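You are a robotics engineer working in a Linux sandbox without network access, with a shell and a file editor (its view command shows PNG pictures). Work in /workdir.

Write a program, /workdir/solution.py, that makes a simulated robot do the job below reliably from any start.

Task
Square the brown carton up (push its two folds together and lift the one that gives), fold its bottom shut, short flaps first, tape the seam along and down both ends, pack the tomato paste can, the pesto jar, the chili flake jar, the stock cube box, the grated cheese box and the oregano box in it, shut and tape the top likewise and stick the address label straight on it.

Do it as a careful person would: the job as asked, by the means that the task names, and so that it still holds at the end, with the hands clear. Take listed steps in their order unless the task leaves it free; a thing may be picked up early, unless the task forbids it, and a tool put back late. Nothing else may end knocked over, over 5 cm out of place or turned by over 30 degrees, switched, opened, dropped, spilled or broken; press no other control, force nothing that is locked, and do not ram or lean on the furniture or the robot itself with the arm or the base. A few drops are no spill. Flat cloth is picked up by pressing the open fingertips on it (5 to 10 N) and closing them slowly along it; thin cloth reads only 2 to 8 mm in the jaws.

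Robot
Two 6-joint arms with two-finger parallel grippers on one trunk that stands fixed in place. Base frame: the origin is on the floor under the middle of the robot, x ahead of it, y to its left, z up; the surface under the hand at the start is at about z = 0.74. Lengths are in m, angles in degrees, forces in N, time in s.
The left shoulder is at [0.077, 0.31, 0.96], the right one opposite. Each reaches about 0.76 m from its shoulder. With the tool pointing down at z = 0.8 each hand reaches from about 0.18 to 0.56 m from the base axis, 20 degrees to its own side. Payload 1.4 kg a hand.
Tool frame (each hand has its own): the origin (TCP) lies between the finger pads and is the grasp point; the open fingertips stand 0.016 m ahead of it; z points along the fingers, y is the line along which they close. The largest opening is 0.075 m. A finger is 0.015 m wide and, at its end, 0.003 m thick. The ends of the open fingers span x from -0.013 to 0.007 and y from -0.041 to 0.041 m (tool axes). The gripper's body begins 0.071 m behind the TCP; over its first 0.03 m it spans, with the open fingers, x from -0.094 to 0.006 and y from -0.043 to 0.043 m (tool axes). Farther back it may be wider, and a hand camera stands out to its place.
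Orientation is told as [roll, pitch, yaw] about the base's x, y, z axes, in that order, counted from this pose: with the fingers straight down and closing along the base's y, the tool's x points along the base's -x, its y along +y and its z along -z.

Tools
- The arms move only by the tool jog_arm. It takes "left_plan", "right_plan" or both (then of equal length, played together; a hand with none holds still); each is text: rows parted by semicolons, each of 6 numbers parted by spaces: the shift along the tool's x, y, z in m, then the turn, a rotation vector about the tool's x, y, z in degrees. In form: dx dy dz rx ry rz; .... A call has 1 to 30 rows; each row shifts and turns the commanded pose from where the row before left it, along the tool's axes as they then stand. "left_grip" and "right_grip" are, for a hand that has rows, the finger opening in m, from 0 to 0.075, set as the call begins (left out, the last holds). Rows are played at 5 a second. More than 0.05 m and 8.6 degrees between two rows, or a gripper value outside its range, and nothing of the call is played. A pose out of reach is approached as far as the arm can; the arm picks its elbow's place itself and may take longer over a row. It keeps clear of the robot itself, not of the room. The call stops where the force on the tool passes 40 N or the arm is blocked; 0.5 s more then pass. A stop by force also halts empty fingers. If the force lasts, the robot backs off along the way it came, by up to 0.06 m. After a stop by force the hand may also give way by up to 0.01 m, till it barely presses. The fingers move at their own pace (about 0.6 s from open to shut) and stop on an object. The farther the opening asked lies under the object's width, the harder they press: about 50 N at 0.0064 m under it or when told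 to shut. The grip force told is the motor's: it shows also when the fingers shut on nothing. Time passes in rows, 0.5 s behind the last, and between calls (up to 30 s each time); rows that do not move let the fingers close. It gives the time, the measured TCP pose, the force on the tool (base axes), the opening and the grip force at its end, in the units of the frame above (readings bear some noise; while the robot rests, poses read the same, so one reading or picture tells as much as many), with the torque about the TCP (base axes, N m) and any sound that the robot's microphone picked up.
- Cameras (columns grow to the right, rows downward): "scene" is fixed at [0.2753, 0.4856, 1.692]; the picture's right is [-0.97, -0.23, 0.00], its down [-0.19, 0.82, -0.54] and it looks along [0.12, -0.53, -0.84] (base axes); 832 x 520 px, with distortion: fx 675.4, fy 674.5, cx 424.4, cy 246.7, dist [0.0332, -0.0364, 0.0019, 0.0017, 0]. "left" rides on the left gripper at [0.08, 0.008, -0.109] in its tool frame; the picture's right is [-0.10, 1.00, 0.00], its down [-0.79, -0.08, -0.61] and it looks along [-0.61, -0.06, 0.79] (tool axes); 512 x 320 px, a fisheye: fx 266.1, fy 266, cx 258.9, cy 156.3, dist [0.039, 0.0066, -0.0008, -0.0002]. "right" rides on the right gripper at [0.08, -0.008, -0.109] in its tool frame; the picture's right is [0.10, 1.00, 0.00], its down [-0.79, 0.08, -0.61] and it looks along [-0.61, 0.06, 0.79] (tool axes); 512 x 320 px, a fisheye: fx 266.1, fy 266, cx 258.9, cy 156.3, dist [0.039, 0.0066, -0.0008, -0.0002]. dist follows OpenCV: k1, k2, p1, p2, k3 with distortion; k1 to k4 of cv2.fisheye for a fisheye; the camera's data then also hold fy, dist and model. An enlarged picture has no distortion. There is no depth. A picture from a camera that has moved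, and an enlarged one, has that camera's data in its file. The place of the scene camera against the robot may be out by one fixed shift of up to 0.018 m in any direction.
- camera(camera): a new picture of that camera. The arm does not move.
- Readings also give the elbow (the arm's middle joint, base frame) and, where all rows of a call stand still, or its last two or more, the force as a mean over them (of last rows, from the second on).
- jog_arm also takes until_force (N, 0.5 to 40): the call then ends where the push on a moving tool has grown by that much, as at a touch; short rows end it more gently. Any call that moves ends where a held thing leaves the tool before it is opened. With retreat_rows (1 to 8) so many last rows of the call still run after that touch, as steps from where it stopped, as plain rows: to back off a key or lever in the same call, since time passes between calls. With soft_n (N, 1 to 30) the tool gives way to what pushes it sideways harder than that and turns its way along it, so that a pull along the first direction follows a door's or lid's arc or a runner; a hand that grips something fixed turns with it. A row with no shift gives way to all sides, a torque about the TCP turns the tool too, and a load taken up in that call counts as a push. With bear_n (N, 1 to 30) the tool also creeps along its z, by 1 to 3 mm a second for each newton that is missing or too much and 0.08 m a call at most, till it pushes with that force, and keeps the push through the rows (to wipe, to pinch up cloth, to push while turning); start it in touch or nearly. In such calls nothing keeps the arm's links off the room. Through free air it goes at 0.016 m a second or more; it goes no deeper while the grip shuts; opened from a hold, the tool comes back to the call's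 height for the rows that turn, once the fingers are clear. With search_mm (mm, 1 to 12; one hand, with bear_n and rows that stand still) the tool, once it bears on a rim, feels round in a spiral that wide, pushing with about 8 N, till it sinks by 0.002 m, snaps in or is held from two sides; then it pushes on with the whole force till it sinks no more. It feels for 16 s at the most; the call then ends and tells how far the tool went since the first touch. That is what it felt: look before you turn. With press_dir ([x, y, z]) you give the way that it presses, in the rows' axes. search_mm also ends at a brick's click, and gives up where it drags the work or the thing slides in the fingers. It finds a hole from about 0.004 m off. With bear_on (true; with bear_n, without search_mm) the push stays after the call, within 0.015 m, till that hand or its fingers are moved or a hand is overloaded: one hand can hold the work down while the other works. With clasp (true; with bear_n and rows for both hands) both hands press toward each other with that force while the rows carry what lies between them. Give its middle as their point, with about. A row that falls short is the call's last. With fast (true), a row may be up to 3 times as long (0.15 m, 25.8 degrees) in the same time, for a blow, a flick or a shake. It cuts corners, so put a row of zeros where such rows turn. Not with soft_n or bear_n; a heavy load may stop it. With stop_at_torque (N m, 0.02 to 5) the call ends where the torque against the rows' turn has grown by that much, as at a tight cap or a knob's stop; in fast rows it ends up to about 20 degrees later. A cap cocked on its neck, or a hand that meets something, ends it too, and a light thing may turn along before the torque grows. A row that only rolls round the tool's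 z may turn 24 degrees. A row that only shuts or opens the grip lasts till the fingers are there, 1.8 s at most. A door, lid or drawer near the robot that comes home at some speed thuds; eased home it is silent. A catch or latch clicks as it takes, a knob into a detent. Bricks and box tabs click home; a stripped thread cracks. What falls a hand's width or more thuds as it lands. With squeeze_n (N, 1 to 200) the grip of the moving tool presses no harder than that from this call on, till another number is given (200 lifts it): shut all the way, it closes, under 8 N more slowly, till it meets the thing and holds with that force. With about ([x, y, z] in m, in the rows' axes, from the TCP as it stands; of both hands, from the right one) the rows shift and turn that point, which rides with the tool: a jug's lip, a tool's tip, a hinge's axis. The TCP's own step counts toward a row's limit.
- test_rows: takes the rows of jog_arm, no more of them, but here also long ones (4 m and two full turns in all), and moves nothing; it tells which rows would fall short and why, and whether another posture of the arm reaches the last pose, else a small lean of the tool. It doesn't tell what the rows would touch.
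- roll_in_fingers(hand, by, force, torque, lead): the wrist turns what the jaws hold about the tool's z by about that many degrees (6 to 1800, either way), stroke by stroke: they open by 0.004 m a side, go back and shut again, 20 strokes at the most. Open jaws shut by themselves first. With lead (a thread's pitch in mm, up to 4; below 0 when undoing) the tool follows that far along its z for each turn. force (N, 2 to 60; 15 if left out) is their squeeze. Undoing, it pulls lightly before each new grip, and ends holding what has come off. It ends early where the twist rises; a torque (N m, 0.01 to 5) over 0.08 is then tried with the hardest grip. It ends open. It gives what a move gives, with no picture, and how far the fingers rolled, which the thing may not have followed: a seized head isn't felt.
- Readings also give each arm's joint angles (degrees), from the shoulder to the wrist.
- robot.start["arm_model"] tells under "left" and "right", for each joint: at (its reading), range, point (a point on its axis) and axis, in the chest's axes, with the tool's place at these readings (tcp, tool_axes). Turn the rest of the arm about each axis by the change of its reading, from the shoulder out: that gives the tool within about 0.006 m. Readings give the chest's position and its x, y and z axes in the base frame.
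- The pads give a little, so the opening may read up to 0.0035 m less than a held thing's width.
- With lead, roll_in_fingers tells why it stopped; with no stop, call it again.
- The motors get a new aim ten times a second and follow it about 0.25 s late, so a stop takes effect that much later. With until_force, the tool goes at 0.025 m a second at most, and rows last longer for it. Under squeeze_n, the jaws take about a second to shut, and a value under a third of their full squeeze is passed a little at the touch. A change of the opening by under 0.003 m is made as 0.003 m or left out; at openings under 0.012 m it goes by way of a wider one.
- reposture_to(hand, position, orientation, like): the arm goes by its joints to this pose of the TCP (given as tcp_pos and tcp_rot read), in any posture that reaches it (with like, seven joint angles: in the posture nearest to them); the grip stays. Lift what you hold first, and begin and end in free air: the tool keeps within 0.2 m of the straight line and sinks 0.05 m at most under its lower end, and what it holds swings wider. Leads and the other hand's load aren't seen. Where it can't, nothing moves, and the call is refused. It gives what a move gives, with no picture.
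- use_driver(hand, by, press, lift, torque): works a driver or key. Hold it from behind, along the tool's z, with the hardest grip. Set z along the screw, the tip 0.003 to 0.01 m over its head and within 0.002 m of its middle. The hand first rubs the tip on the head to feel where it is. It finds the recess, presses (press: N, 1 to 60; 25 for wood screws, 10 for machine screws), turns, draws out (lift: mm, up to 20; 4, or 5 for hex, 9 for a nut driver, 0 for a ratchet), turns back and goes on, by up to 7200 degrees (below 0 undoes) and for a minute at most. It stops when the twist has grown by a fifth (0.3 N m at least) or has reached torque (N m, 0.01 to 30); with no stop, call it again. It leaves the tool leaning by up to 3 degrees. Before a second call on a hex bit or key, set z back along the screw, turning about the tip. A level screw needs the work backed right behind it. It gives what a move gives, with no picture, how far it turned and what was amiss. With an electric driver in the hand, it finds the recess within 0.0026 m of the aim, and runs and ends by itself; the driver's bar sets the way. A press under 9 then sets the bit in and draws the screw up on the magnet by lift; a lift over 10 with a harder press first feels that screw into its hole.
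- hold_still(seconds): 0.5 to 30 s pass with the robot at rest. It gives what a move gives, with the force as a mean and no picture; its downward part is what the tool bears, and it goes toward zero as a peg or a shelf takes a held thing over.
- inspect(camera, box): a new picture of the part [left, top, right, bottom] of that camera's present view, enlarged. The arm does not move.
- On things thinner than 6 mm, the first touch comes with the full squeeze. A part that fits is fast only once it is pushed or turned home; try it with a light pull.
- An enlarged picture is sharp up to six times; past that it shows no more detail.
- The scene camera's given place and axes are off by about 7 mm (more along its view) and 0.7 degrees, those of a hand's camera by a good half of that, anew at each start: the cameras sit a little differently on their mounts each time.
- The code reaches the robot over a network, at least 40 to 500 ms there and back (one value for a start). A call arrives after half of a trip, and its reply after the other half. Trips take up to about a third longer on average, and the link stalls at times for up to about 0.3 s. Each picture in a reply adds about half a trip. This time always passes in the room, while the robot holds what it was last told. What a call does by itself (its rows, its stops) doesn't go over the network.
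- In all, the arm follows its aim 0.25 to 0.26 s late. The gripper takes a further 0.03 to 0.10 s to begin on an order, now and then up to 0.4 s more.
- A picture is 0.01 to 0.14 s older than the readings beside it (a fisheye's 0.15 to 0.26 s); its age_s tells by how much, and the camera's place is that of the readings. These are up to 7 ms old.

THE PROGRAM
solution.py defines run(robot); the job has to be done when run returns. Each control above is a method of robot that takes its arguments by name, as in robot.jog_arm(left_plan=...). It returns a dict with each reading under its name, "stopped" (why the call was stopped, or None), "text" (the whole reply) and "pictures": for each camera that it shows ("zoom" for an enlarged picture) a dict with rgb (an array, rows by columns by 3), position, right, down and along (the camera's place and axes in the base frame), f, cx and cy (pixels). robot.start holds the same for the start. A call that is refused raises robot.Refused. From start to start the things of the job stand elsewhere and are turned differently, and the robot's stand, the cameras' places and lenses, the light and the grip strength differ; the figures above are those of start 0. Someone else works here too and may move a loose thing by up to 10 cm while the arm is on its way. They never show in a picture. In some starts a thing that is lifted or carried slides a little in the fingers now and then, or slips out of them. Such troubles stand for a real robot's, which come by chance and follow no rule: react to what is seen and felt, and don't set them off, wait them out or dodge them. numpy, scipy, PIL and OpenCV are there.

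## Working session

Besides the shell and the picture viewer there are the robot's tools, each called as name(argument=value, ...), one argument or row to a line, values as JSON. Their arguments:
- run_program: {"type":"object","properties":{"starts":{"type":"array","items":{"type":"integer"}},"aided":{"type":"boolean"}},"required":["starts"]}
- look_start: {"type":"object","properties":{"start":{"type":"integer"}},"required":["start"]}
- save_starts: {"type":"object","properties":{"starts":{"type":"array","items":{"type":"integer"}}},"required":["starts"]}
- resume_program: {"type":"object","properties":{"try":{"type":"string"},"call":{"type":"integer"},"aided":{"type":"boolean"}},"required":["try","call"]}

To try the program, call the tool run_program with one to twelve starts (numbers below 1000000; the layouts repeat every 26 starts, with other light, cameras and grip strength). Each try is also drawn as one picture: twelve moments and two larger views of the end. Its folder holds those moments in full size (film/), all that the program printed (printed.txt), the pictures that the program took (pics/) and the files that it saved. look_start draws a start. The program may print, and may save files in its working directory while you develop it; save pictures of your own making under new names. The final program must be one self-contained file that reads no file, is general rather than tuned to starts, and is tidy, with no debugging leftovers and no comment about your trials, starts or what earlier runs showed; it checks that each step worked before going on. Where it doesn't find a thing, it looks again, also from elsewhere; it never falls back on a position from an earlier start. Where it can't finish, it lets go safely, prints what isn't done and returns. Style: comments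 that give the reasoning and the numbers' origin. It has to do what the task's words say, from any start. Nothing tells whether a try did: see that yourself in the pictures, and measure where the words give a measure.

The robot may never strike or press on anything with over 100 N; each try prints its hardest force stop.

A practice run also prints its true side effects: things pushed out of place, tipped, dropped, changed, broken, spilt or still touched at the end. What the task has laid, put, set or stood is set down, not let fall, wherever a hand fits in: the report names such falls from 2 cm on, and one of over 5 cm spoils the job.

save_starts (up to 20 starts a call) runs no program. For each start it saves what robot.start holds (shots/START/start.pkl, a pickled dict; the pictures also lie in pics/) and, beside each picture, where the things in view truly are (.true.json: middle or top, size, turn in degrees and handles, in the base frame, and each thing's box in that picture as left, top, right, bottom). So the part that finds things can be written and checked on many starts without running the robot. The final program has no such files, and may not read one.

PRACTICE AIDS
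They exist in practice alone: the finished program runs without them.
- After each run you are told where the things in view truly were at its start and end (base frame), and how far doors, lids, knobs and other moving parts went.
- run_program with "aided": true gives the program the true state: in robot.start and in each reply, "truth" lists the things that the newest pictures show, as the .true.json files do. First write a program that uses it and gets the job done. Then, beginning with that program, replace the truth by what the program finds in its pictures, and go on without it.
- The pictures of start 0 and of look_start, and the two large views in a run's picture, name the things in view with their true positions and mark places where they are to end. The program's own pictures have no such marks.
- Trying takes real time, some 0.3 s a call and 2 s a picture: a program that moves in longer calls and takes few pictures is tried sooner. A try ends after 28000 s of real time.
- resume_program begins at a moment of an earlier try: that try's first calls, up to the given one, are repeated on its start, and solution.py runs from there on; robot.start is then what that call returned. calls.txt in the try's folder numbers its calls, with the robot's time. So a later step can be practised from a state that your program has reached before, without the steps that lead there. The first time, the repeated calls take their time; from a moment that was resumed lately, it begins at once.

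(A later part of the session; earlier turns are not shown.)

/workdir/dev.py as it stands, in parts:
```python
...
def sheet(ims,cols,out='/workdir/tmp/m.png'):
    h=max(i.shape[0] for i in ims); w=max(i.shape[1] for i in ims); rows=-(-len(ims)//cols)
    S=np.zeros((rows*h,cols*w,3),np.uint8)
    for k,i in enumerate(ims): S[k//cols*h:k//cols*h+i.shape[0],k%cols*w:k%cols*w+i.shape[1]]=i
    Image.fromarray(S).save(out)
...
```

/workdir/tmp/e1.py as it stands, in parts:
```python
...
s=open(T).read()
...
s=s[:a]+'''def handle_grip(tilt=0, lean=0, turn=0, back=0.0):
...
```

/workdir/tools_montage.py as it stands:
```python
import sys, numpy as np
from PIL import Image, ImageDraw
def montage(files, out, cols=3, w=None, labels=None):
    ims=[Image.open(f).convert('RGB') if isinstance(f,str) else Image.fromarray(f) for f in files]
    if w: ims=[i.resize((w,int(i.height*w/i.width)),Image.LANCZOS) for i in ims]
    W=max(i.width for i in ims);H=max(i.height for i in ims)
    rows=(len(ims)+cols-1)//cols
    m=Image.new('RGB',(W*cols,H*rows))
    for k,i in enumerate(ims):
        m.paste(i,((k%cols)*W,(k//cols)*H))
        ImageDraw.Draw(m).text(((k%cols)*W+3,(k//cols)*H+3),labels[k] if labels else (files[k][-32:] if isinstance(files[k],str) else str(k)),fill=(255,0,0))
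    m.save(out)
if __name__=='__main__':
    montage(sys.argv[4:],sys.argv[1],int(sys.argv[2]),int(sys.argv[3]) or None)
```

run_program(
  starts=[417,419,421,423,425,427,429,431,433,435,437,439],
)

```text
start 417: the program ran to its end; ended at 1577 s after 854 calls; force stops 0; side effects: none; picture: runs/151_start417/film.png
truly, at the start (base frame, m): brown carton middle [0.462, -0.07, 0.742], turned -83.0 degrees; tomato paste can middle [0.405, 0.257, 0.78], turned -90.0 degrees; brown carton inside top [0.417, -0.075, 0.828], turned -83.0 degrees; pesto jar middle [0.503, 0.265, 0.782], turned -85.0 degrees; chili flake jar middle [0.6, 0.273, 0.784], turned -80.0 degrees; stock cube box middle [0.413, 0.157, 0.764], turned -86.0 degrees; grated cheese box middle [0.511, 0.165, 0.778], turned -81.0 degrees; oregano box middle [0.609, 0.173, 0.774], turned -87.0 degrees; address label middle [0.623, -0.432, 0.815], turned -55.0 degrees; brown carton left bottom flap middle [0.368, -0.045, 0.749], turned to 0.0 degrees (shut 90.0, open 0.0); brown carton front bottom flap middle [0.369, -0.081, 0.742], turned to 0.0 degrees (shut 90.0, open 0.0); brown carton back bottom flap middle [0.389, -0.25, 0.752], turned to 0.0 degrees (shut 90.0, open 0.0); brown carton left wall middle [0.458, -0.035, 0.749], turned to 2.0 degrees (shut 90.0, open 0.0); brown carton back wall middle [0.482, -0.238, 0.752], turned to 178.0 degrees (shut 90.0, open 0.0); brown carton left top flap middle [0.547, -0.024, 0.749], turned to 0.0 degrees (shut 90.0, open 0.0); brown carton front top flap middle [0.555, -0.059, 0.742], turned to 0.0 degrees (shut 90.0, open 0.0)
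truly, at the end (base frame, m): brown carton middle [0.602, -0.074, 0.792], turned -79.0 degrees; address label middle [0.474, -0.094, 0.845], turned 12.0 degrees; red tape gun middle [0.435, -0.585, 0.778], turned 102.0 degrees; packing board middle [0.435, -0.587, 0.744], turned -78.0 degrees; brown carton right top flap middle [0.533, -0.167, 0.839], turned to 89.8 degrees (shut 90.0, open 0.0); brown carton right wall middle [0.54, -0.21, 0.792], turned to 90.7 degrees (shut 90.0, open 0.0); brown carton back top flap middle [0.474, -0.098, 0.843], turned to 90.1 degrees (shut 90.0, open 0.0); goods board middle [0.507, 0.215, 0.744], turned -85.0 degrees; brown carton back wall middle [0.431, -0.106, 0.792], turned to 89.3 degrees (shut 90.0, open 0.0); label feeder middle [0.644, -0.417, 0.777], turned -55.0 degrees
truly, parts that move: brown carton left bottom flap turns from 90 (shut) to 0 (open) degrees: 0 at the start, -1 to 146.9 on the way, 89.7 at the end; brown carton front bottom flap turns from 90 (shut) to 0 (open) degrees: 0 at the start, 0 to 90.3 on the way, 90 at the end; brown carton back bottom flap turns from 90 (shut) to 0 (open) degrees: 0 at the start, 0 to 90.3 on the way, 90 at the end; brown carton left wall turns from 90 (shut) to 0 (open) degrees: 2 at the start, 2 to 135 on the way, 90.7 at the end; brown carton back wall turns from 90 (shut) to 0 (open) degrees: 178 at the start, 45 to 178 on the way, 89.3 at the end; brown carton left top flap turns from 90 (shut) to 0 (open) degrees: 0 at the start, 0 to 106.6 on the way, 89.8 at the end; brown carton front top flap turns from 90 (shut) to 0 (open) degrees: 0 at the start, 0 to 90.3 on the way, 90.1 at the end; brown carton right bottom flap turns from 90 (shut) to 0 (open) degrees: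 -0 at the start, -0 to 147 on the way, 89.7 at the end
Backing off: the tape gun has slipped in the fingers
Backing off: the tape gun has slipped in the fingers
All done; the label lies 2 degrees off straight.

start 419: the program ran to its end; ended at 1653 s after 797 calls; force stops 0; side effects: none; picture: runs/151_start419/film.png
truly, at the start (base frame, m): brown carton middle [0.511, 0.081, 0.742], turned -99.0 degrees; tomato paste can middle [0.445, 0.433, 0.78], turned -94.0 degrees; brown carton inside top [0.467, 0.088, 0.828], turned -99.0 degrees; pesto jar middle [0.543, 0.434, 0.782], turned -89.0 degrees; chili flake jar middle [0.641, 0.436, 0.784], turned -84.0 degrees; stock cube box middle [0.447, 0.333, 0.764], turned -90.0 degrees; grated cheese box middle [0.545, 0.334, 0.778], turned -85.0 degrees; oregano box middle [0.643, 0.336, 0.774], turned -91.0 degrees; address label middle [0.62, -0.287, 0.815], turned -73.0 degrees; brown carton back bottom flap middle [0.391, -0.072, 0.752], turned to 0.0 degrees (shut 90.0, open 0.0); brown carton right bottom flap middle [0.389, -0.108, 0.745], turned to -0.0 degrees (shut 90.0, open 0.0); brown carton front bottom flap middle [0.418, 0.095, 0.742], turned to 0.0 degrees (shut 90.0, open 0.0); brown carton left bottom flap middle [0.427, 0.13, 0.749], turned to 0.0 degrees (shut 90.0, open 0.0); brown carton back wall middle [0.484, -0.087, 0.752], turned to 178.0 degrees (shut 90.0, open 0.0); brown carton left wall middle [0.516, 0.115, 0.749], turned to 2.0 degrees (shut 90.0, open 0.0); brown carton back top flap middle [0.576, -0.102, 0.752], turned to 0.0 degrees (shut 90.0, open 0.0)
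truly, at the end (base frame, m): brown carton middle [0.574, -0.025, 0.792], turned -79.0 degrees; address label middle [0.451, -0.051, 0.845], turned 12.0 degrees; red tape gun middle [0.447, -0.387, 0.778], turned 81.0 degrees; packing board middle [0.452, -0.383, 0.744], turned -100.0 degrees; goods board middle [0.544, 0.384, 0.744], turned -89.0 degrees; brown carton right top flap middle [0.503, -0.122, 0.839], turned to 89.7 degrees (shut 90.0, open 0.0); brown carton right wall middle [0.512, -0.164, 0.792], turned to 87.8 degrees (shut 90.0, open 0.0); brown carton back top flap middle [0.447, -0.056, 0.843], turned to 89.9 degrees (shut 90.0, open 0.0)
truly, parts that move: brown carton back bottom flap turns from 90 (shut) to 0 (open) degrees: 0 at the start, 0 to 90.3 on the way, 90 at the end; brown carton right bottom flap turns from 90 (shut) to 0 (open) degrees: -0 at the start, -0 to 148.5 on the way, 89.7 at the end; brown carton front bottom flap turns from 90 (shut) to 0 (open) degrees: 0 at the start, 0 to 90.3 on the way, 90 at the end; brown carton left bottom flap turns from 90 (shut) to 0 (open) degrees: 0 at the start, -0.1 to 145 on the way, 89.7 at the end; brown carton back wall turns from 90 (shut) to 0 (open) degrees: 178 at the start, 45 to 178 on the way, 92.2 at the end; brown carton left wall turns from 90 (shut) to 0 (open) degrees: 2 at the start, 2 to 135 on the way, 87.8 at the end; brown carton back top flap turns from 90 (shut) to 0 (open) degrees: 0 at the start, 0 to 90.3 on the way, 89.9 at the end; brown carton left top flap turns from 90 (shut) to 0 (open) degrees: 0 at the start, 0 to 106.6 on the way, 89.7 at the end
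All done; the label lies 0 degrees off straight.

start 421: the program ran to its end; ended at 1374 s after 753 calls; force stops 0; side effects: none; picture: runs/151_start421/film.png
truly, at the start (base frame, m): brown carton middle [0.4, -0.092, 0.742], turned -62.0 degrees; tomato paste can middle [0.358, 0.211, 0.78], turned -83.0 degrees; brown carton inside top [0.361, -0.114, 0.828], turned -62.0 degrees; pesto jar middle [0.454, 0.231, 0.782], turned -78.0 degrees; chili flake jar middle [0.55, 0.251, 0.784], turned -73.0 degrees; stock cube box middle [0.378, 0.113, 0.764], turned -79.0 degrees; grated cheese box middle [0.474, 0.133, 0.778], turned -74.0 degrees; oregano box middle [0.57, 0.153, 0.774], turned -80.0 degrees; address label middle [0.512, -0.505, 0.815], turned -97.0 degrees; brown carton left bottom flap middle [0.304, -0.104, 0.749], turned to 0.0 degrees (shut 90.0, open 0.0); brown carton front bottom flap middle [0.317, -0.137, 0.742], turned to 0.0 degrees (shut 90.0, open 0.0); brown carton left wall middle [0.383, -0.061, 0.749], turned to 2.0 degrees (shut 90.0, open 0.0); brown carton back bottom flap middle [0.398, -0.286, 0.752], turned to 0.0 degrees (shut 90.0, open 0.0); brown carton back wall middle [0.481, -0.242, 0.752], turned to 178.0 degrees (shut 90.0, open 0.0); brown carton left top flap middle [0.462, -0.018, 0.749], turned to 0.0 degrees (shut 90.0, open 0.0); brown carton front top flap middle [0.482, -0.047, 0.742], turned to 0.0 degrees (shut 90.0, open 0.0)
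truly, at the end (base frame, m): brown carton middle [0.577, -0.115, 0.792], turned -88.0 degrees; address label middle [0.45, -0.114, 0.845], turned 1.0 degrees; red tape gun middle [0.355, -0.63, 0.778], turned 88.0 degrees; brown carton right top flap middle [0.493, -0.196, 0.839], turned to 89.8 degrees (shut 90.0, open 0.0); brown carton right wall middle [0.494, -0.239, 0.792], turned to 90.0 degrees (shut 90.0, open 0.0); packing board middle [0.355, -0.628, 0.744], turned -92.0 degrees; label feeder middle [0.537, -0.508, 0.777], turned -97.0 degrees; brown carton back top flap middle [0.447, -0.119, 0.843], turned to 90.1 degrees (shut 90.0, open 0.0); brown carton back wall middle [0.404, -0.12, 0.792], turned to 90.0 degrees (shut 90.0, open 0.0); goods board middle [0.464, 0.182, 0.744], turned -78.0 degrees; blue t-shirt middle [0.647, 0.405, 0.784], its own corners (two of the hem, then the upper outer ends) [[0.759, 0.408, 0.743], [0.645, 0.405, 0.741], [0.747, 0.476, 0.741], [0.723, 0.345, 0.741]], the middle of its top edge [0.524, 0.436, 0.743], 12% lying open; brown carton front top flap middle [0.534, -0.116, 0.843], turned to 90.1 degrees (shut 90.0, open 0.0)
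truly, parts that move: brown carton left bottom flap turns from 90 (shut) to 0 (open) degrees: 0 at the start, -0.4 to 146.8 on the way, 89.7 at the end; brown carton front bottom flap turns from 90 (shut) to 0 (open) degrees: 0 at the start, 0 to 90.3 on the way, 90 at the end; brown carton left wall turns from 90 (shut) to 0 (open) degrees: 2 at the start, 2 to 135 on the way, 90 at the end; brown carton back bottom flap turns from 90 (shut) to 0 (open) degrees: 0 at the start, 0 to 90.3 on the way, 90 at the end; brown carton back wall turns from 90 (shut) to 0 (open) degrees: 178 at the start, 45 to 178 on the way, 90 at the end; brown carton left top flap turns from 90 (shut) to 0 (open) degrees: 0 at the start, 0 to 106.6 on the way, 89.8 at the end; brown carton front top flap turns from 90 (shut) to 0 (open) degrees: 0 at the start, 0 to 90.3 on the way, 90.1 at the end; brown carton right bottom flap turns from 90 (shut) to 0 (open) degrees: -0 at the start, -0 to 147 on the way, 89.7 at the end
All done; the label lies 0 degrees off straight.

start 423: the program ran to its end; ended at 1455 s after 739 calls; force stops 0; side effects: none; picture: runs/151_start423/film.png
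truly, at the start (base frame, m): brown carton middle [0.451, -0.115, 0.742], turned -85.0 degrees; tomato paste can middle [0.545, 0.136, 0.78], turned 83.0 degrees; brown carton inside top [0.406, -0.119, 0.828], turned -85.0 degrees; pesto jar middle [0.447, 0.139, 0.782], turned 88.0 degrees; chili flake jar middle [0.349, 0.143, 0.784], turned 93.0 degrees; stock cube box middle [0.548, 0.236, 0.764], turned 87.0 degrees; grated cheese box middle [0.45, 0.239, 0.778], turned 92.0 degrees; oregano box middle [0.352, 0.243, 0.774], turned 86.0 degrees; address label middle [0.607, -0.493, 0.815], turned -89.0 degrees; brown carton left bottom flap middle [0.358, -0.088, 0.749], turned to 0.0 degrees (shut 90.0, open 0.0); brown carton front bottom flap middle [0.357, -0.124, 0.742], turned to 0.0 degrees (shut 90.0, open 0.0); brown carton left wall middle [0.448, -0.08, 0.749], turned to 2.0 degrees (shut 90.0, open 0.0); brown carton back bottom flap middle [0.373, -0.293, 0.752], turned to 0.0 degrees (shut 90.0, open 0.0); brown carton right bottom flap middle [0.38, -0.327, 0.745], turned to -0.0 degrees (shut 90.0, open 0.0); brown carton back wall middle [0.466, -0.284, 0.752], turned to 178.0 degrees (shut 90.0, open 0.0); brown carton left top flap middle [0.537, -0.072, 0.749], turned to 0.0 degrees (shut 90.0, open 0.0)
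truly, at the end (base frame, m): brown carton middle [0.614, -0.069, 0.792], turned -75.0 degrees; address label middle [0.489, -0.1, 0.845], turned 15.0 degrees; red tape gun middle [0.405, -0.628, 0.778], turned 90.0 degrees; packing board middle [0.402, -0.628, 0.744], turned -90.0 degrees; goods board middle [0.448, 0.189, 0.744], turned 88.0 degrees; brown carton right top flap middle [0.551, -0.167, 0.839], turned to 89.8 degrees (shut 90.0, open 0.0); brown carton right wall middle [0.561, -0.208, 0.792], turned to 90.8 degrees (shut 90.0, open 0.0); brown carton back top flap middle [0.487, -0.101, 0.843], turned to 90.1 degrees (shut 90.0, open 0.0); brown carton back wall middle [0.445, -0.112, 0.792], turned to 89.2 degrees (shut 90.0, open 0.0); label feeder middle [0.633, -0.492, 0.777], turned -89.0 degrees; blue t-shirt middle [0.645, 0.404, 0.781], its own corners (two of the hem, then the upper outer ends) [[0.759, 0.408, 0.743], [0.645, 0.405, 0.741], [0.741, 0.488, 0.741], [0.723, 0.345, 0.741]], the middle of its top edge [0.524, 0.437, 0.743], 12% lying open
truly, parts that move: brown carton left bottom flap turns from 90 (shut) to 0 (open) degrees: 0 at the start, -0.6 to 148.2 on the way, 89.7 at the end; brown carton front bottom flap turns from 90 (shut) to 0 (open) degrees: 0 at the start, 0 to 90.3 on the way, 90 at the end; brown carton left wall turns from 90 (shut) to 0 (open) degrees: 2 at the start, 2 to 135.1 on the way, 90.8 at the end; brown carton back bottom flap turns from 90 (shut) to 0 (open) degrees: 0 at the start, 0 to 90.3 on the way, 90 at the end; brown carton right bottom flap turns from 90 (shut) to 0 (open) degrees: -0 at the start, -0 to 145.5 on the way, 89.7 at the end; brown carton back wall turns from 90 (shut) to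 0 (open) degrees: 178 at the start, 45 to 178 on the way, 89.2 at the end; brown carton left top flap turns from 90 (shut) to 0 (open) degrees: 0 at the start, 0 to 106.6 on the way, 89.8 at the end; brown carton right wall turns from 90 (shut) to 0 (open) degrees: 2 at the start, 2 to 135.1 on the way, 90.8 at the end
Backing off: no free way for the right hand to [ 0.26 -0.1   1.03]
All done; the label lies 0 degrees off straight.

start 425: the program ran to its end; ended at 1432 s after 707 calls; force stops 0; side effects: none; picture: runs/151_start425/film.png
truly, at the start (base frame, m): brown carton middle [0.481, -0.006, 0.742], turned -71.0 degrees; tomato paste can middle [0.365, 0.324, 0.78], turned -99.0 degrees; brown carton inside top [0.439, -0.02, 0.828], turned -71.0 degrees; pesto jar middle [0.463, 0.316, 0.782], turned -94.0 degrees; chili flake jar middle [0.56, 0.309, 0.784], turned -89.0 degrees; stock cube box middle [0.357, 0.224, 0.764], turned -95.0 degrees; grated cheese box middle [0.455, 0.217, 0.778], turned -90.0 degrees; oregano box middle [0.553, 0.209, 0.774], turned -96.0 degrees; address label middle [0.573, -0.378, 0.815], turned -72.0 degrees; brown carton left bottom flap middle [0.384, -0.002, 0.749], turned to 0.0 degrees (shut 90.0, open 0.0); brown carton front bottom flap middle [0.392, -0.036, 0.742], turned to 0.0 degrees (shut 90.0, open 0.0); brown carton left wall middle [0.47, 0.028, 0.749], turned to 2.0 degrees (shut 90.0, open 0.0); brown carton back bottom flap middle [0.447, -0.197, 0.752], turned to 0.0 degrees (shut 90.0, open 0.0); brown carton back wall middle [0.536, -0.167, 0.752], turned to 178.0 degrees (shut 90.0, open 0.0); brown carton left top flap middle [0.555, 0.057, 0.749], turned to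 0.0 degrees (shut 90.0, open 0.0); brown carton front top flap middle [0.57, 0.025, 0.742], turned to 0.0 degrees (shut 90.0, open 0.0)
truly, at the end (base frame, m): brown carton middle [0.622, -0.063, 0.792], turned -73.0 degrees; address label middle [0.498, -0.103, 0.845], turned 18.0 degrees; red tape gun middle [0.388, -0.485, 0.778], turned 75.0 degrees; packing board middle [0.389, -0.479, 0.744], turned -105.0 degrees; goods board middle [0.459, 0.267, 0.744], turned -94.0 degrees; label feeder middle [0.598, -0.37, 0.777], turned -72.0 degrees; brown carton right top flap middle [0.562, -0.168, 0.839], turned to 89.8 degrees (shut 90.0, open 0.0); brown carton back top flap middle [0.499, -0.108, 0.843], turned to 90.1 degrees (shut 90.0, open 0.0); brown carton back wall middle [0.458, -0.121, 0.792], turned to 92.3 degrees (shut 90.0, open 0.0); brown carton right wall middle [0.576, -0.209, 0.792], turned to 87.7 degrees (shut 90.0, open 0.0); blue t-shirt middle [0.647, 0.505, 0.784], its own corners (two of the hem, then the upper outer ends) [[0.759, 0.508, 0.743], [0.645, 0.505, 0.741], [0.747, 0.576, 0.741], [0.723, 0.445, 0.741]], the middle of its top edge [0.524, 0.536, 0.743], 12% lying open
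truly, parts that move: brown carton left bottom flap turns from 90 (shut) to 0 (open) degrees: 0 at the start, -1.4 to 146 on the way, 89.7 at the end; brown carton front bottom flap turns from 90 (shut) to 0 (open) degrees: 0 at the start, 0 to 90.3 on the way, 90 at the end; brown carton left wall turns from 90 (shut) to 0 (open) degrees: 2 at the start, 2 to 135 on the way, 87.7 at the end; brown carton back bottom flap turns from 90 (shut) to 0 (open) degrees: 0 at the start, 0 to 90.3 on the way, 90 at the end; brown carton back wall turns from 90 (shut) to 0 (open) degrees: 178 at the start, 45 to 178 on the way, 92.3 at the end; brown carton left top flap turns from 90 (shut) to 0 (open) degrees: 0 at the start, -0.2 to 106.6 on the way, 89.8 at the end; brown carton front top flap turns from 90 (shut) to 0 (open) degrees: 0 at the start, 0 to 90.3 on the way, 90.1 at the end; brown carton right bottom flap turns from 90 (shut) to 0 (open) degrees: -0 at the start, -0 to 148.5 on the way, 89.7 at the end
All done; the label lies 0 degrees off straight.

start 427: the program ran to its end; ended at 1557 s after 794 calls; force stops 0; side effects: none; picture: runs/151_start427/film.png
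truly, at the start (base frame, m): brown carton middle [0.457, -0.085, 0.742], turned -96.0 degrees; tomato paste can middle [0.416, 0.256, 0.78], turned -90.0 degrees; brown carton inside top [0.413, -0.08, 0.828], turned -96.0 degrees; pesto jar middle [0.513, 0.265, 0.782], turned -85.0 degrees; chili flake jar middle [0.611, 0.273, 0.784], turned -80.0 degrees; stock cube box middle [0.425, 0.156, 0.764], turned -86.0 degrees; grated cheese box middle [0.522, 0.165, 0.778], turned -81.0 degrees; oregano box middle [0.62, 0.174, 0.774], turned -87.0 degrees; address label middle [0.625, -0.458, 0.815], turned -74.0 degrees; brown carton back bottom flap middle [0.345, -0.243, 0.752], turned to 0.0 degrees (shut 90.0, open 0.0); brown carton front bottom flap middle [0.364, -0.074, 0.742], turned to 0.0 degrees (shut 90.0, open 0.0); brown carton left bottom flap middle [0.371, -0.04, 0.749], turned to 0.0 degrees (shut 90.0, open 0.0); brown carton right bottom flap middle [0.345, -0.279, 0.745], turned to -0.0 degrees (shut 90.0, open 0.0); brown carton back wall middle [0.438, -0.254, 0.752], turned to 178.0 degrees (shut 90.0, open 0.0); brown carton left wall middle [0.461, -0.05, 0.749], turned to 2.0 degrees (shut 90.0, open 0.0); brown carton back top flap middle [0.531, -0.264, 0.752], turned to 0.0 degrees (shut 90.0, open 0.0)
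truly, at the end (base frame, m): brown carton middle [0.614, -0.068, 0.792], turned -74.0 degrees; address label middle [0.49, -0.098, 0.845], turned 15.0 degrees; red tape gun middle [0.422, -0.571, 0.778], turned 84.0 degrees; packing board middle [0.42, -0.568, 0.744], turned -95.0 degrees; brown carton right top flap middle [0.553, -0.164, 0.839], turned to 89.8 degrees (shut 90.0, open 0.0); brown carton back top flap middle [0.487, -0.098, 0.843], turned to 90.1 degrees (shut 90.0, open 0.0); brown carton right wall middle [0.563, -0.206, 0.792], turned to 91.9 degrees (shut 90.0, open 0.0); brown carton back wall middle [0.446, -0.11, 0.792], turned to 88.1 degrees (shut 90.0, open 0.0); goods board middle [0.518, 0.215, 0.744], turned -85.0 degrees
truly, parts that move: brown carton back bottom flap turns from 90 (shut) to 0 (open) degrees: 0 at the start, 0 to 90.3 on the way, 90 at the end; brown carton front bottom flap turns from 90 (shut) to 0 (open) degrees: 0 at the start, 0 to 90.3 on the way, 90 at the end; brown carton left bottom flap turns from 90 (shut) to 0 (open) degrees: 0 at the start, -0.8 to 147.5 on the way, 89.7 at the end; brown carton right bottom flap turns from 90 (shut) to 0 (open) degrees: -0 at the start, -0 to 145.4 on the way, 89.7 at the end; brown carton back wall turns from 90 (shut) to 0 (open) degrees: 178 at the start, 45 to 178 on the way, 88.1 at the end; brown carton left wall turns from 90 (shut) to 0 (open) degrees: 2 at the start, 2 to 135 on the way, 91.9 at the end; brown carton back top flap turns from 90 (shut) to 0 (open) degrees: 0 at the start, 0 to 90.3 on the way, 90.1 at the end; brown carton left top flap turns from 90 (shut) to 0 (open) degrees: 0 at the start, 0 to 106.6 on the way, 89.8 at the end
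All done; the label lies 0 degrees off straight.

start 429: the program ran to its end; ended at 1602 s after 799 calls; force stops 0; side effects: none; picture: runs/151_start429/film.png
truly, at the start (base frame, m): brown carton middle [0.42, -0.121, 0.742], turned -55.0 degrees; tomato paste can middle [0.548, 0.121, 0.78], turned 84.0 degrees; brown carton inside top [0.384, -0.146, 0.828], turned -55.0 degrees; pesto jar middle [0.45, 0.122, 0.782], turned 89.0 degrees; chili flake jar middle [0.352, 0.124, 0.784], turned 94.0 degrees; stock cube box middle [0.55, 0.22, 0.764], turned 88.0 degrees; grated cheese box middle [0.452, 0.222, 0.778], turned 93.0 degrees; oregano box middle [0.354, 0.224, 0.774], turned 87.0 degrees; address label middle [0.525, -0.476, 0.815], turned -115.0 degrees; brown carton left bottom flap middle [0.326, -0.144, 0.749], turned to 0.0 degrees (shut 90.0, open 0.0); brown carton front bottom flap middle [0.343, -0.175, 0.742], turned to 0.0 degrees (shut 90.0, open 0.0); brown carton left wall middle [0.4, -0.092, 0.749], turned to 2.0 degrees (shut 90.0, open 0.0); brown carton left top flap middle [0.473, -0.04, 0.749], turned to 0.0 degrees (shut 90.0, open 0.0); brown carton front top flap middle [0.497, -0.067, 0.742], turned to 0.0 degrees (shut 90.0, open 0.0); brown carton back bottom flap middle [0.441, -0.314, 0.752], turned to 0.0 degrees (shut 90.0, open 0.0); brown carton back wall middle [0.518, -0.259, 0.752], turned to 178.0 degrees (shut 90.0, open 0.0)
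truly, at the end (base frame, m): brown carton middle [0.585, -0.11, 0.792], turned -84.0 degrees; address label middle [0.459, -0.121, 0.845], turned 6.0 degrees; red tape gun middle [0.368, -0.58, 0.778], turned 86.0 degrees; packing board middle [0.364, -0.581, 0.744], turned -93.0 degrees; brown carton right top flap middle [0.507, -0.196, 0.839], turned to 89.8 degrees (shut 90.0, open 0.0); brown carton right wall middle [0.511, -0.239, 0.792], turned to 90.4 degrees (shut 90.0, open 0.0); label feeder middle [0.548, -0.487, 0.777], turned -115.0 degrees; brown carton back top flap middle [0.455, -0.122, 0.843], turned to 90.1 degrees (shut 90.0, open 0.0); brown carton back wall middle [0.412, -0.126, 0.792], turned to 89.6 degrees (shut 90.0, open 0.0); goods board middle [0.451, 0.172, 0.744], turned 89.0 degrees; blue t-shirt middle [0.647, 0.405, 0.784], its own corners (two of the hem, then the upper outer ends) [[0.759, 0.408, 0.743], [0.645, 0.405, 0.741], [0.747, 0.476, 0.741], [0.723, 0.345, 0.741]], the middle of its top edge [0.524, 0.436, 0.743], 12% lying open; brown carton front top flap middle [0.542, -0.114, 0.843], turned to 90.1 degrees (shut 90.0, open 0.0)
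truly, parts that move: brown carton left bottom flap turns from 90 (shut) to 0 (open) degrees: 0 at the start, -0.9 to 144 on the way, 89.7 at the end; brown carton front bottom flap turns from 90 (shut) to 0 (open) degrees: 0 at the start, 0 to 90.3 on the way, 90 at the end; brown carton left wall turns from 90 (shut) to 0 (open) degrees: 2 at the start, 2 to 135 on the way, 90.4 at the end; brown carton left top flap turns from 90 (shut) to 0 (open) degrees: 0 at the start, 0 to 106.6 on the way, 89.8 at the end; brown carton front top flap turns from 90 (shut) to 0 (open) degrees: 0 at the start, 0 to 90.3 on the way, 90.1 at the end; brown carton back bottom flap turns from 90 (shut) to 0 (open) degrees: 0 at the start, 0 to 90.3 on the way, 90 at the end; brown carton back wall turns from 90 (shut) to 0 (open) degrees: 178 at the start, 45 to 178 on the way, 89.6 at the end; brown carton right bottom flap turns from 90 (shut) to 0 (open) degrees: -0 at the start, -0 to 149.3 on the way, 89.7 at the end
Backing off: the arms find no way to do it
All done; the label lies 0 degrees off straight.

start 431: the program ran to its end; ended at 1425 s after 751 calls; force stops 0; side effects: none; picture: runs/151_start431/film.png
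truly, at the start (base frame, m): brown carton middle [0.496, 0.046, 0.742], turned -81.0 degrees; tomato paste can middle [0.389, 0.353, 0.78], turned -92.0 degrees; brown carton inside top [0.452, 0.039, 0.828], turned -81.0 degrees; pesto jar middle [0.487, 0.359, 0.782], turned -87.0 degrees; chili flake jar middle [0.585, 0.365, 0.784], turned -82.0 degrees; stock cube box middle [0.395, 0.254, 0.764], turned -88.0 degrees; grated cheese box middle [0.493, 0.259, 0.778], turned -83.0 degrees; oregano box middle [0.591, 0.265, 0.774], turned -89.0 degrees; address label middle [0.617, -0.352, 0.815], turned -86.0 degrees; brown carton front bottom flap middle [0.404, 0.031, 0.742], turned to 0.0 degrees (shut 90.0, open 0.0); brown carton left bottom flap middle [0.402, 0.066, 0.749], turned to 0.0 degrees (shut 90.0, open 0.0); brown carton back bottom flap middle [0.431, -0.137, 0.752], turned to 0.0 degrees (shut 90.0, open 0.0); brown carton right bottom flap middle [0.44, -0.171, 0.745], turned to -0.0 degrees (shut 90.0, open 0.0); goods board middle [0.49, 0.309, 0.744], turned -87.0 degrees; brown carton left wall middle [0.491, 0.08, 0.749], turned to 2.0 degrees (shut 90.0, open 0.0); brown carton back wall middle [0.523, -0.122, 0.752], turned to 178.0 degrees (shut 90.0, open 0.0)
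truly, at the end (base frame, m): brown carton middle [0.61, -0.065, 0.792], turned -74.0 degrees; address label middle [0.487, -0.099, 0.845], turned 16.0 degrees; red tape gun middle [0.443, -0.456, 0.778], turned 104.0 degrees; packing board middle [0.441, -0.457, 0.744], turned -76.0 degrees; goods board middle [0.49, 0.309, 0.744], turned -87.0 degrees; brown carton right top flap middle [0.549, -0.163, 0.839], turned to 89.8 degrees (shut 90.0, open 0.0); brown carton back top flap middle [0.484, -0.098, 0.843], turned to 90.1 degrees (shut 90.0, open 0.0); brown carton right wall middle [0.561, -0.205, 0.792], turned to 91.1 degrees (shut 90.0, open 0.0); brown carton back wall middle [0.443, -0.11, 0.792], turned to 88.9 degrees (shut 90.0, open 0.0)
truly, parts that move: brown carton front bottom flap turns from 90 (shut) to 0 (open) degrees: 0 at the start, -1.5 to 90.3 on the way, 90 at the end; brown carton left bottom flap turns from 90 (shut) to 0 (open) degrees: 0 at the start, 0 to 146.8 on the way, 89.7 at the end; brown carton back bottom flap turns from 90 (shut) to 0 (open) degrees: 0 at the start, -1.8 to 90.3 on the way, 90 at the end; brown carton right bottom flap turns from 90 (shut) to 0 (open) degrees: -0 at the start, -0.7 to 145.8 on the way, 89.7 at the end; brown carton left wall turns from 90 (shut) to 0 (open) degrees: 2 at the start, 2 to 96.8 on the way, 91.1 at the end; brown carton back wall turns from 90 (shut) to 0 (open) degrees: 178 at the start, 45 to 178 on the way, 88.9 at the end; brown carton left top flap turns from 90 (shut) to 0 (open) degrees: 0 at the start, -0.6 to 106.6 on the way, 89.8 at the end; brown carton front top flap turns from 90 (shut) to 0 (open) degrees: 0 at the start, 0 to 90.3 on the way, 90.1 at the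 end
Backing off: the tape gun has slipped in the fingers
Backing off: the stock cube box is no longer where it was
All done; the label lies 0 degrees off straight.

start 433: the program ran to its end; ended at 1658 s after 660 calls; force stops 0; side effects: none; picture: runs/151_start433/film.png
truly, at the start (base frame, m): brown carton middle [0.493, 0.009, 0.742], turned -82.0 degrees; tomato paste can middle [0.459, 0.319, 0.78], turned -99.0 degrees; brown carton inside top [0.449, 0.003, 0.828], turned -82.0 degrees; pesto jar middle [0.557, 0.311, 0.782], turned -94.0 degrees; chili flake jar middle [0.654, 0.304, 0.784], turned -89.0 degrees; stock cube box middle [0.451, 0.219, 0.764], turned -95.0 degrees; grated cheese box middle [0.549, 0.212, 0.778], turned -90.0 degrees; oregano box middle [0.647, 0.204, 0.774], turned -96.0 degrees; address label middle [0.63, -0.381, 0.815], turned -81.0 degrees; brown carton front bottom flap middle [0.4, -0.004, 0.742], turned to 0.0 degrees (shut 90.0, open 0.0); brown carton left bottom flap middle [0.399, 0.031, 0.749], turned to 0.0 degrees (shut 90.0, open 0.0); brown carton back bottom flap middle [0.423, -0.172, 0.752], turned to 0.0 degrees (shut 90.0, open 0.0); goods board middle [0.553, 0.261, 0.744], turned -94.0 degrees; brown carton left wall middle [0.488, 0.044, 0.749], turned to 2.0 degrees (shut 90.0, open 0.0); brown carton back wall middle [0.516, -0.159, 0.752], turned to 178.0 degrees (shut 90.0, open 0.0); brown carton left top flap middle [0.577, 0.056, 0.749], turned to 0.0 degrees (shut 90.0, open 0.0)
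truly, at the end (base frame, m): brown carton middle [0.508, 0.034, 0.792], turned -78.0 degrees; chili flake jar middle [0.654, 0.304, 0.784], turned -89.0 degrees; stock cube box middle [0.47, -0.049, 0.762], turned -66.0 degrees; grated cheese box middle [0.415, -0.063, 0.776], turned -81.0 degrees; oregano box middle [0.749, 0.009, 0.758], turned -176.0 degrees; address label middle [0.63, -0.381, 0.815], turned -81.0 degrees; red tape gun middle [0.454, -0.491, 0.778], turned 90.0 degrees; brown carton left top flap middle [0.399, 0.133, 0.883], turned to -0.2 degrees (shut 90.0, open 0.0); packing board middle [0.454, -0.487, 0.744], turned -90.0 degrees; brown carton right top flap middle [0.449, -0.105, 0.883], turned to 1.0 degrees (shut 90.0, open 0.0); brown carton left wall middle [0.398, 0.133, 0.793], turned to 88.5 degrees (shut 90.0, open 0.0); goods board middle [0.553, 0.261, 0.744], turned -94.0 degrees; brown carton right wall middle [0.449, -0.106, 0.793], turned to 88.5 degrees (shut 90.0, open 0.0)
truly, parts that move: brown carton front bottom flap turns from 90 (shut) to 0 (open) degrees: 0 at the start, 0 to 90.3 on the way, 89.9 at the end; brown carton left bottom flap turns from 90 (shut) to 0 (open) degrees: 0 at the start, -1.5 to 150 on the way, 89.7 at the end; brown carton back bottom flap turns from 90 (shut) to 0 (open) degrees: 0 at the start, 0 to 90.3 on the way, 89.8 at the end; brown carton left wall turns from 90 (shut) to 0 (open) degrees: 2 at the start, 2 to 135 on the way, 88.5 at the end; brown carton back wall turns from 90 (shut) to 0 (open) degrees: 178 at the start, 45 to 178 on the way, 91.5 at the end; brown carton left top flap turns from 90 (shut) to 0 (open) degrees: 0 at the start, -0.5 to 0 on the way, -0.2 at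 the end; brown carton right bottom flap turns from 90 (shut) to 0 (open) degrees: -0 at the start, -0.5 to 143.9 on the way, 89.7 at the end; brown carton front top flap turns from 90 (shut) to 0 (open) degrees: 0 at the start, 0 to 0.9 on the way, 0.8 at the end
Backing off: stopped in row 18 (left hand): the held thing left the tool; the commanded pose is now the measured one
Backing off: the hand finds no room to take the oregano box
Backing off: the hand finds no room to take the oregano box
Backing off: the hand finds no room to take the oregano box
Backing off: the hand finds no room to take the oregano box
Backing off: the hand finds no room to take the oregano box
Backing off: the hand finds no room to take the oregano box
Not done: pack the oregano box, pack the chili flake jar, fold the short top flaps, fold the long top flaps, tape the top, put the tape gun back, stick the label on

start 435: the program ran to its end; ended at 1302 s after 732 calls; force stops 0; side effects: none; picture: runs/151_start435/film.png
truly, at the start (base frame, m): brown carton middle [0.496, 0.062, 0.742], turned -89.0 degrees; tomato paste can middle [0.459, 0.366, 0.78], turned -96.0 degrees; brown carton inside top [0.451, 0.061, 0.828], turned -89.0 degrees; pesto jar middle [0.557, 0.364, 0.782], turned -91.0 degrees; chili flake jar middle [0.655, 0.361, 0.784], turned -86.0 degrees; stock cube box middle [0.456, 0.266, 0.764], turned -92.0 degrees; grated cheese box middle [0.554, 0.264, 0.778], turned -87.0 degrees; oregano box middle [0.652, 0.261, 0.774], turned -93.0 degrees; address label middle [0.634, -0.326, 0.815], turned -74.0 degrees; brown carton back bottom flap middle [0.405, -0.11, 0.752], turned to 0.0 degrees (shut 90.0, open 0.0); brown carton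 front bottom flap middle [0.402, 0.06, 0.742], turned to 0.0 degrees (shut 90.0, open 0.0); brown carton left bottom flap middle [0.405, 0.095, 0.749], turned to 0.0 degrees (shut 90.0, open 0.0); brown carton back wall middle [0.499, -0.108, 0.752], turned to 178.0 degrees (shut 90.0, open 0.0); brown carton left wall middle [0.495, 0.097, 0.749], turned to 2.0 degrees (shut 90.0, open 0.0); brown carton back top flap middle [0.593, -0.106, 0.752], turned to 0.0 degrees (shut 90.0, open 0.0); brown carton front top flap middle [0.589, 0.064, 0.742], turned to 0.0 degrees (shut 90.0, open 0.0)
truly, at the end (base frame, m): brown carton middle [0.584, -0.092, 0.792], turned -78.0 degrees; address label middle [0.458, -0.116, 0.845], turned 11.0 degrees; red tape gun middle [0.465, -0.438, 0.778], turned 93.0 degrees; packing board middle [0.463, -0.429, 0.744], turned -87.0 degrees; brown carton right top flap middle [0.516, -0.185, 0.839], turned to 89.8 degrees (shut 90.0, open 0.0); brown carton right wall middle [0.524, -0.227, 0.792], turned to 91.1 degrees (shut 90.0, open 0.0); brown carton back top flap middle [0.456, -0.115, 0.843], turned to 90.1 degrees (shut 90.0, open 0.0); brown carton back wall middle [0.414, -0.124, 0.792], turned to 88.9 degrees (shut 90.0, open 0.0); goods board middle [0.555, 0.314, 0.744], turned -91.0 degrees
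truly, parts that move: brown carton back bottom flap turns from 90 (shut) to 0 (open) degrees: 0 at the start, 0 to 90.3 on the way, 90 at the end; brown carton front bottom flap turns from 90 (shut) to 0 (open) degrees: 0 at the start, 0 to 90.3 on the way, 90 at the end; brown carton left bottom flap turns from 90 (shut) to 0 (open) degrees: 0 at the start, -1.6 to 149.8 on the way, 89.7 at the end; brown carton back wall turns from 90 (shut) to 0 (open) degrees: 178 at the start, 45 to 178 on the way, 88.9 at the end; brown carton left wall turns from 90 (shut) to 0 (open) degrees: 2 at the start, 2 to 135 on the way, 91.1 at the end; brown carton back top flap turns from 90 (shut) to 0 (open) degrees: 0 at the start, 0 to 90.3 on the way, 90.1 at the end; brown carton front top flap turns from 90 (shut) to 0 (open) degrees: 0 at the start, -0.4 to 90.3 on the way, 90.1 at the end; brown carton right bottom flap turns from 90 (shut) to 0 (open) degrees: -0 at the start, -1 to 145.1 on the way, 89.7 at the end
All done; the label lies 0 degrees off straight.

start 437: the program ran to its end; ended at 1674 s after 777 calls; force stops 0; side effects: none; picture: runs/151_start437/film.png
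truly, at the start (base frame, m): brown carton middle [0.427, 0.019, 0.742], turned -86.0 degrees; tomato paste can middle [0.347, 0.319, 0.78], turned -94.0 degrees; brown carton inside top [0.382, 0.016, 0.828], turned -86.0 degrees; pesto jar middle [0.445, 0.32, 0.782], turned -89.0 degrees; chili flake jar middle [0.543, 0.321, 0.784], turned -84.0 degrees; stock cube box middle [0.348, 0.219, 0.764], turned -90.0 degrees; grated cheese box middle [0.446, 0.22, 0.778], turned -85.0 degrees; oregano box middle [0.544, 0.221, 0.774], turned -91.0 degrees; address label middle [0.542, -0.37, 0.815], turned -93.0 degrees; brown carton front bottom flap middle [0.333, 0.012, 0.742], turned to 0.0 degrees (shut 90.0, open 0.0); brown carton back bottom flap middle [0.346, -0.157, 0.752], turned to 0.0 degrees (shut 90.0, open 0.0); brown carton left bottom flap middle [0.334, 0.048, 0.749], turned to 0.0 degrees (shut 90.0, open 0.0); brown carton right bottom flap middle [0.352, -0.192, 0.745], turned to -0.0 degrees (shut 90.0, open 0.0); brown carton left wall middle [0.424, 0.054, 0.749], turned to 2.0 degrees (shut 90.0, open 0.0); brown carton back wall middle [0.439, -0.15, 0.752], turned to 178.0 degrees (shut 90.0, open 0.0); brown carton right wall middle [0.442, -0.185, 0.745], turned to 2.0 degrees (shut 90.0, open 0.0)
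truly, at the end (base frame, m): brown carton middle [0.627, -0.068, 0.792], turned -72.0 degrees; address label middle [0.509, -0.104, 0.845], turned 18.0 degrees; red tape gun middle [0.38, -0.509, 0.778], turned 91.0 degrees; packing board middle [0.378, -0.502, 0.744], turned -88.0 degrees; goods board middle [0.445, 0.27, 0.744], turned -89.0 degrees; label feeder middle [0.568, -0.371, 0.777], turned -93.0 degrees; brown carton right top flap middle [0.569, -0.167, 0.839], turned to 89.8 degrees (shut 90.0, open 0.0); brown carton back top flap middle [0.501, -0.103, 0.843], turned to 90.0 degrees (shut 90.0, open 0.0); brown carton back wall middle [0.46, -0.116, 0.792], turned to 88.3 degrees (shut 90.0, open 0.0); brown carton right wall middle [0.58, -0.208, 0.792], turned to 91.7 degrees (shut 90.0, open 0.0); blue t-shirt middle [0.648, 0.504, 0.784], its own corners (two of the hem, then the upper outer ends) [[0.759, 0.508, 0.743], [0.645, 0.505, 0.741], [0.748, 0.575, 0.741], [0.723, 0.445, 0.741]], the middle of its top edge [0.525, 0.536, 0.743], 12% lying open
truly, parts that move: brown carton front bottom flap turns from 90 (shut) to 0 (open) degrees: 0 at the start, 0 to 90.3 on the way, 90 at the end; brown carton back bottom flap turns from 90 (shut) to 0 (open) degrees: 0 at the start, 0 to 90.3 on the way, 90 at the end; brown carton left bottom flap turns from 90 (shut) to 0 (open) degrees: 0 at the start, -1.1 to 146.9 on the way, 89.7 at the end; brown carton right bottom flap turns from 90 (shut) to 0 (open) degrees: -0 at the start, -0 to 147.9 on the way, 89.7 at the end; brown carton left wall turns from 90 (shut) to 0 (open) degrees: 2 at the start, 2 to 97.8 on the way, 91.7 at the end; brown carton back wall turns from 90 (shut) to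 0 (open) degrees: 178 at the start, 45 to 178 on the way, 88.3 at the end; brown carton right wall turns from 90 (shut) to 0 (open) degrees: 2 at the start, 2 to 135 on the way, 91.7 at the end; brown carton back top flap turns from 90 (shut) to 0 (open) degrees: 0 at the start, 0 to 90.3 on the way, 90 at the end
Looking again: no flat carton in view
Backing off: the hand has come down on something beside the grated cheese box
All done; the label lies 0 degrees off straight.

start 439: the program ran to its end; ended at 1479 s after 717 calls; force stops 0; side effects: none; picture: runs/151_start439/film.png
truly, at the start (base frame, m): brown carton middle [0.411, 0.076, 0.742], turned -108.0 degrees; tomato paste can middle [0.462, 0.297, 0.78], turned 91.0 degrees; brown carton inside top [0.369, 0.09, 0.828], turned -108.0 degrees; pesto jar middle [0.364, 0.286, 0.782], turned 96.0 degrees; chili flake jar middle [0.267, 0.276, 0.784], turned 101.0 degrees; stock cube box middle [0.451, 0.396, 0.764], turned 95.0 degrees; grated cheese box middle [0.354, 0.386, 0.778], turned 100.0 degrees; oregano box middle [0.256, 0.375, 0.774], turned 94.0 degrees; address label middle [0.5, -0.342, 0.815], turned -70.0 degrees; brown carton back bottom flap middle [0.27, -0.056, 0.752], turned to 0.0 degrees (shut 90.0, open 0.0); goods board middle [0.359, 0.336, 0.744], turned 96.0 degrees; brown carton right bottom flap middle [0.262, -0.091, 0.745], turned to -0.0 degrees (shut 90.0, open 0.0); brown carton front bottom flap middle [0.322, 0.105, 0.742], turned to 0.0 degrees (shut 90.0, open 0.0); brown carton back wall middle [0.359, -0.085, 0.752], turned to 178.0 degrees (shut 90.0, open 0.0); brown carton left bottom flap middle [0.337, 0.137, 0.749],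 turned to 0.0 degrees (shut 90.0, open 0.0); brown carton right wall middle [0.348, -0.119, 0.745], turned to 2.0 degrees (shut 90.0, open 0.0)
truly, at the end (base frame, m): brown carton middle [0.633, -0.066, 0.792], turned -73.0 degrees; address label middle [0.504, -0.104, 0.845], turned 16.0 degrees; red tape gun middle [0.34, -0.481, 0.778], turned 91.0 degrees; packing board middle [0.338, -0.48, 0.744], turned -90.0 degrees; goods board middle [0.359, 0.336, 0.744], turned 96.0 degrees; label feeder middle [0.525, -0.333, 0.777], turned -70.0 degrees; red napkin middle [0.569, -0.559, 0.758], its own corners [[0.564, -0.644, 0.741], [0.482, -0.525, 0.741], [0.512, -0.513, 0.741], [0.668, -0.526, 0.741]], 29% lying open; blue t-shirt middle [0.598, 0.554, 0.784], its own corners (two of the hem, then the upper outer ends) [[0.709, 0.558, 0.743], [0.595, 0.555, 0.741], [0.698, 0.625, 0.741], [0.673, 0.495, 0.741]], the middle of its top edge [0.475, 0.586, 0.743], 12% lying open; brown carton right top flap middle [0.574, -0.163, 0.839], turned to 89.8 degrees (shut 90.0, open 0.0); brown carton back top flap middle [0.507, -0.099, 0.843], turned to 90.1 degrees (shut 90.0, open 0.0); brown carton back wall middle [0.465, -0.112, 0.792], turned to 87.9 degrees (shut 90.0, open 0.0); brown carton right wall middle [0.585, -0.205, 0.792], turned to 92.1 degrees (shut 90.0, open 0.0)
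truly, parts that move: brown carton back bottom flap turns from 90 (shut) to 0 (open) degrees: 0 at the start, -1.5 to 90.3 on the way, 90 at the end; brown carton right bottom flap turns from 90 (shut) to 0 (open) degrees: -0 at the start, -0.7 to 148 on the way, 89.7 at the end; brown carton front bottom flap turns from 90 (shut) to 0 (open) degrees: 0 at the start, -1.6 to 90.3 on the way, 90 at the end; brown carton back wall turns from 90 (shut) to 0 (open) degrees: 178 at the start, 45 to 178 on the way, 87.9 at the end; brown carton left bottom flap turns from 90 (shut) to 0 (open) degrees: 0 at the start, 0 to 145.3 on the way, 89.7 at the end; brown carton right wall turns from 90 (shut) to 0 (open) degrees: 2 at the start, 2 to 135 on the way, 92.1 at the end; brown carton left wall turns from 90 (shut) to 0 (open) degrees: 2 at the start, 2 to 135 on the way, 92.1 at the end; brown carton left top flap turns from 90 (shut) to 0 (open) degrees: 0 at the start, 0 to 106.6 on the way, 89.8 at the end
All done; the label lies 0 degrees off straight.
```

```bash
cd /workdir && export PYTHONPATH=$PYTHONPATH:/workdir; python3 - <<'P'
from dev import *
fs=[]
for d in sorted(glob.glob('runs/151_start*')):
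    h='left' if d.endswith('433') else 'right'
    a=sorted(glob.glob(d+'/pics/*_%s.png'%h),key=lambda f:int(os.path.basename(f).split('_')[0])); fs.append(a[-3 if h=='left' else -1])
ims=[]
for f in fs:
    im=cv2.resize(np.array(Image.open(f).convert('RGB')),(320,200),interpolation=cv2.INTER_AREA); cv2.putText(im,f[14:17],(2,195),0,0.5,(255,255,0),1); ims.append(im)
sheet(ims,4)
P
```

```text
(no output)
```

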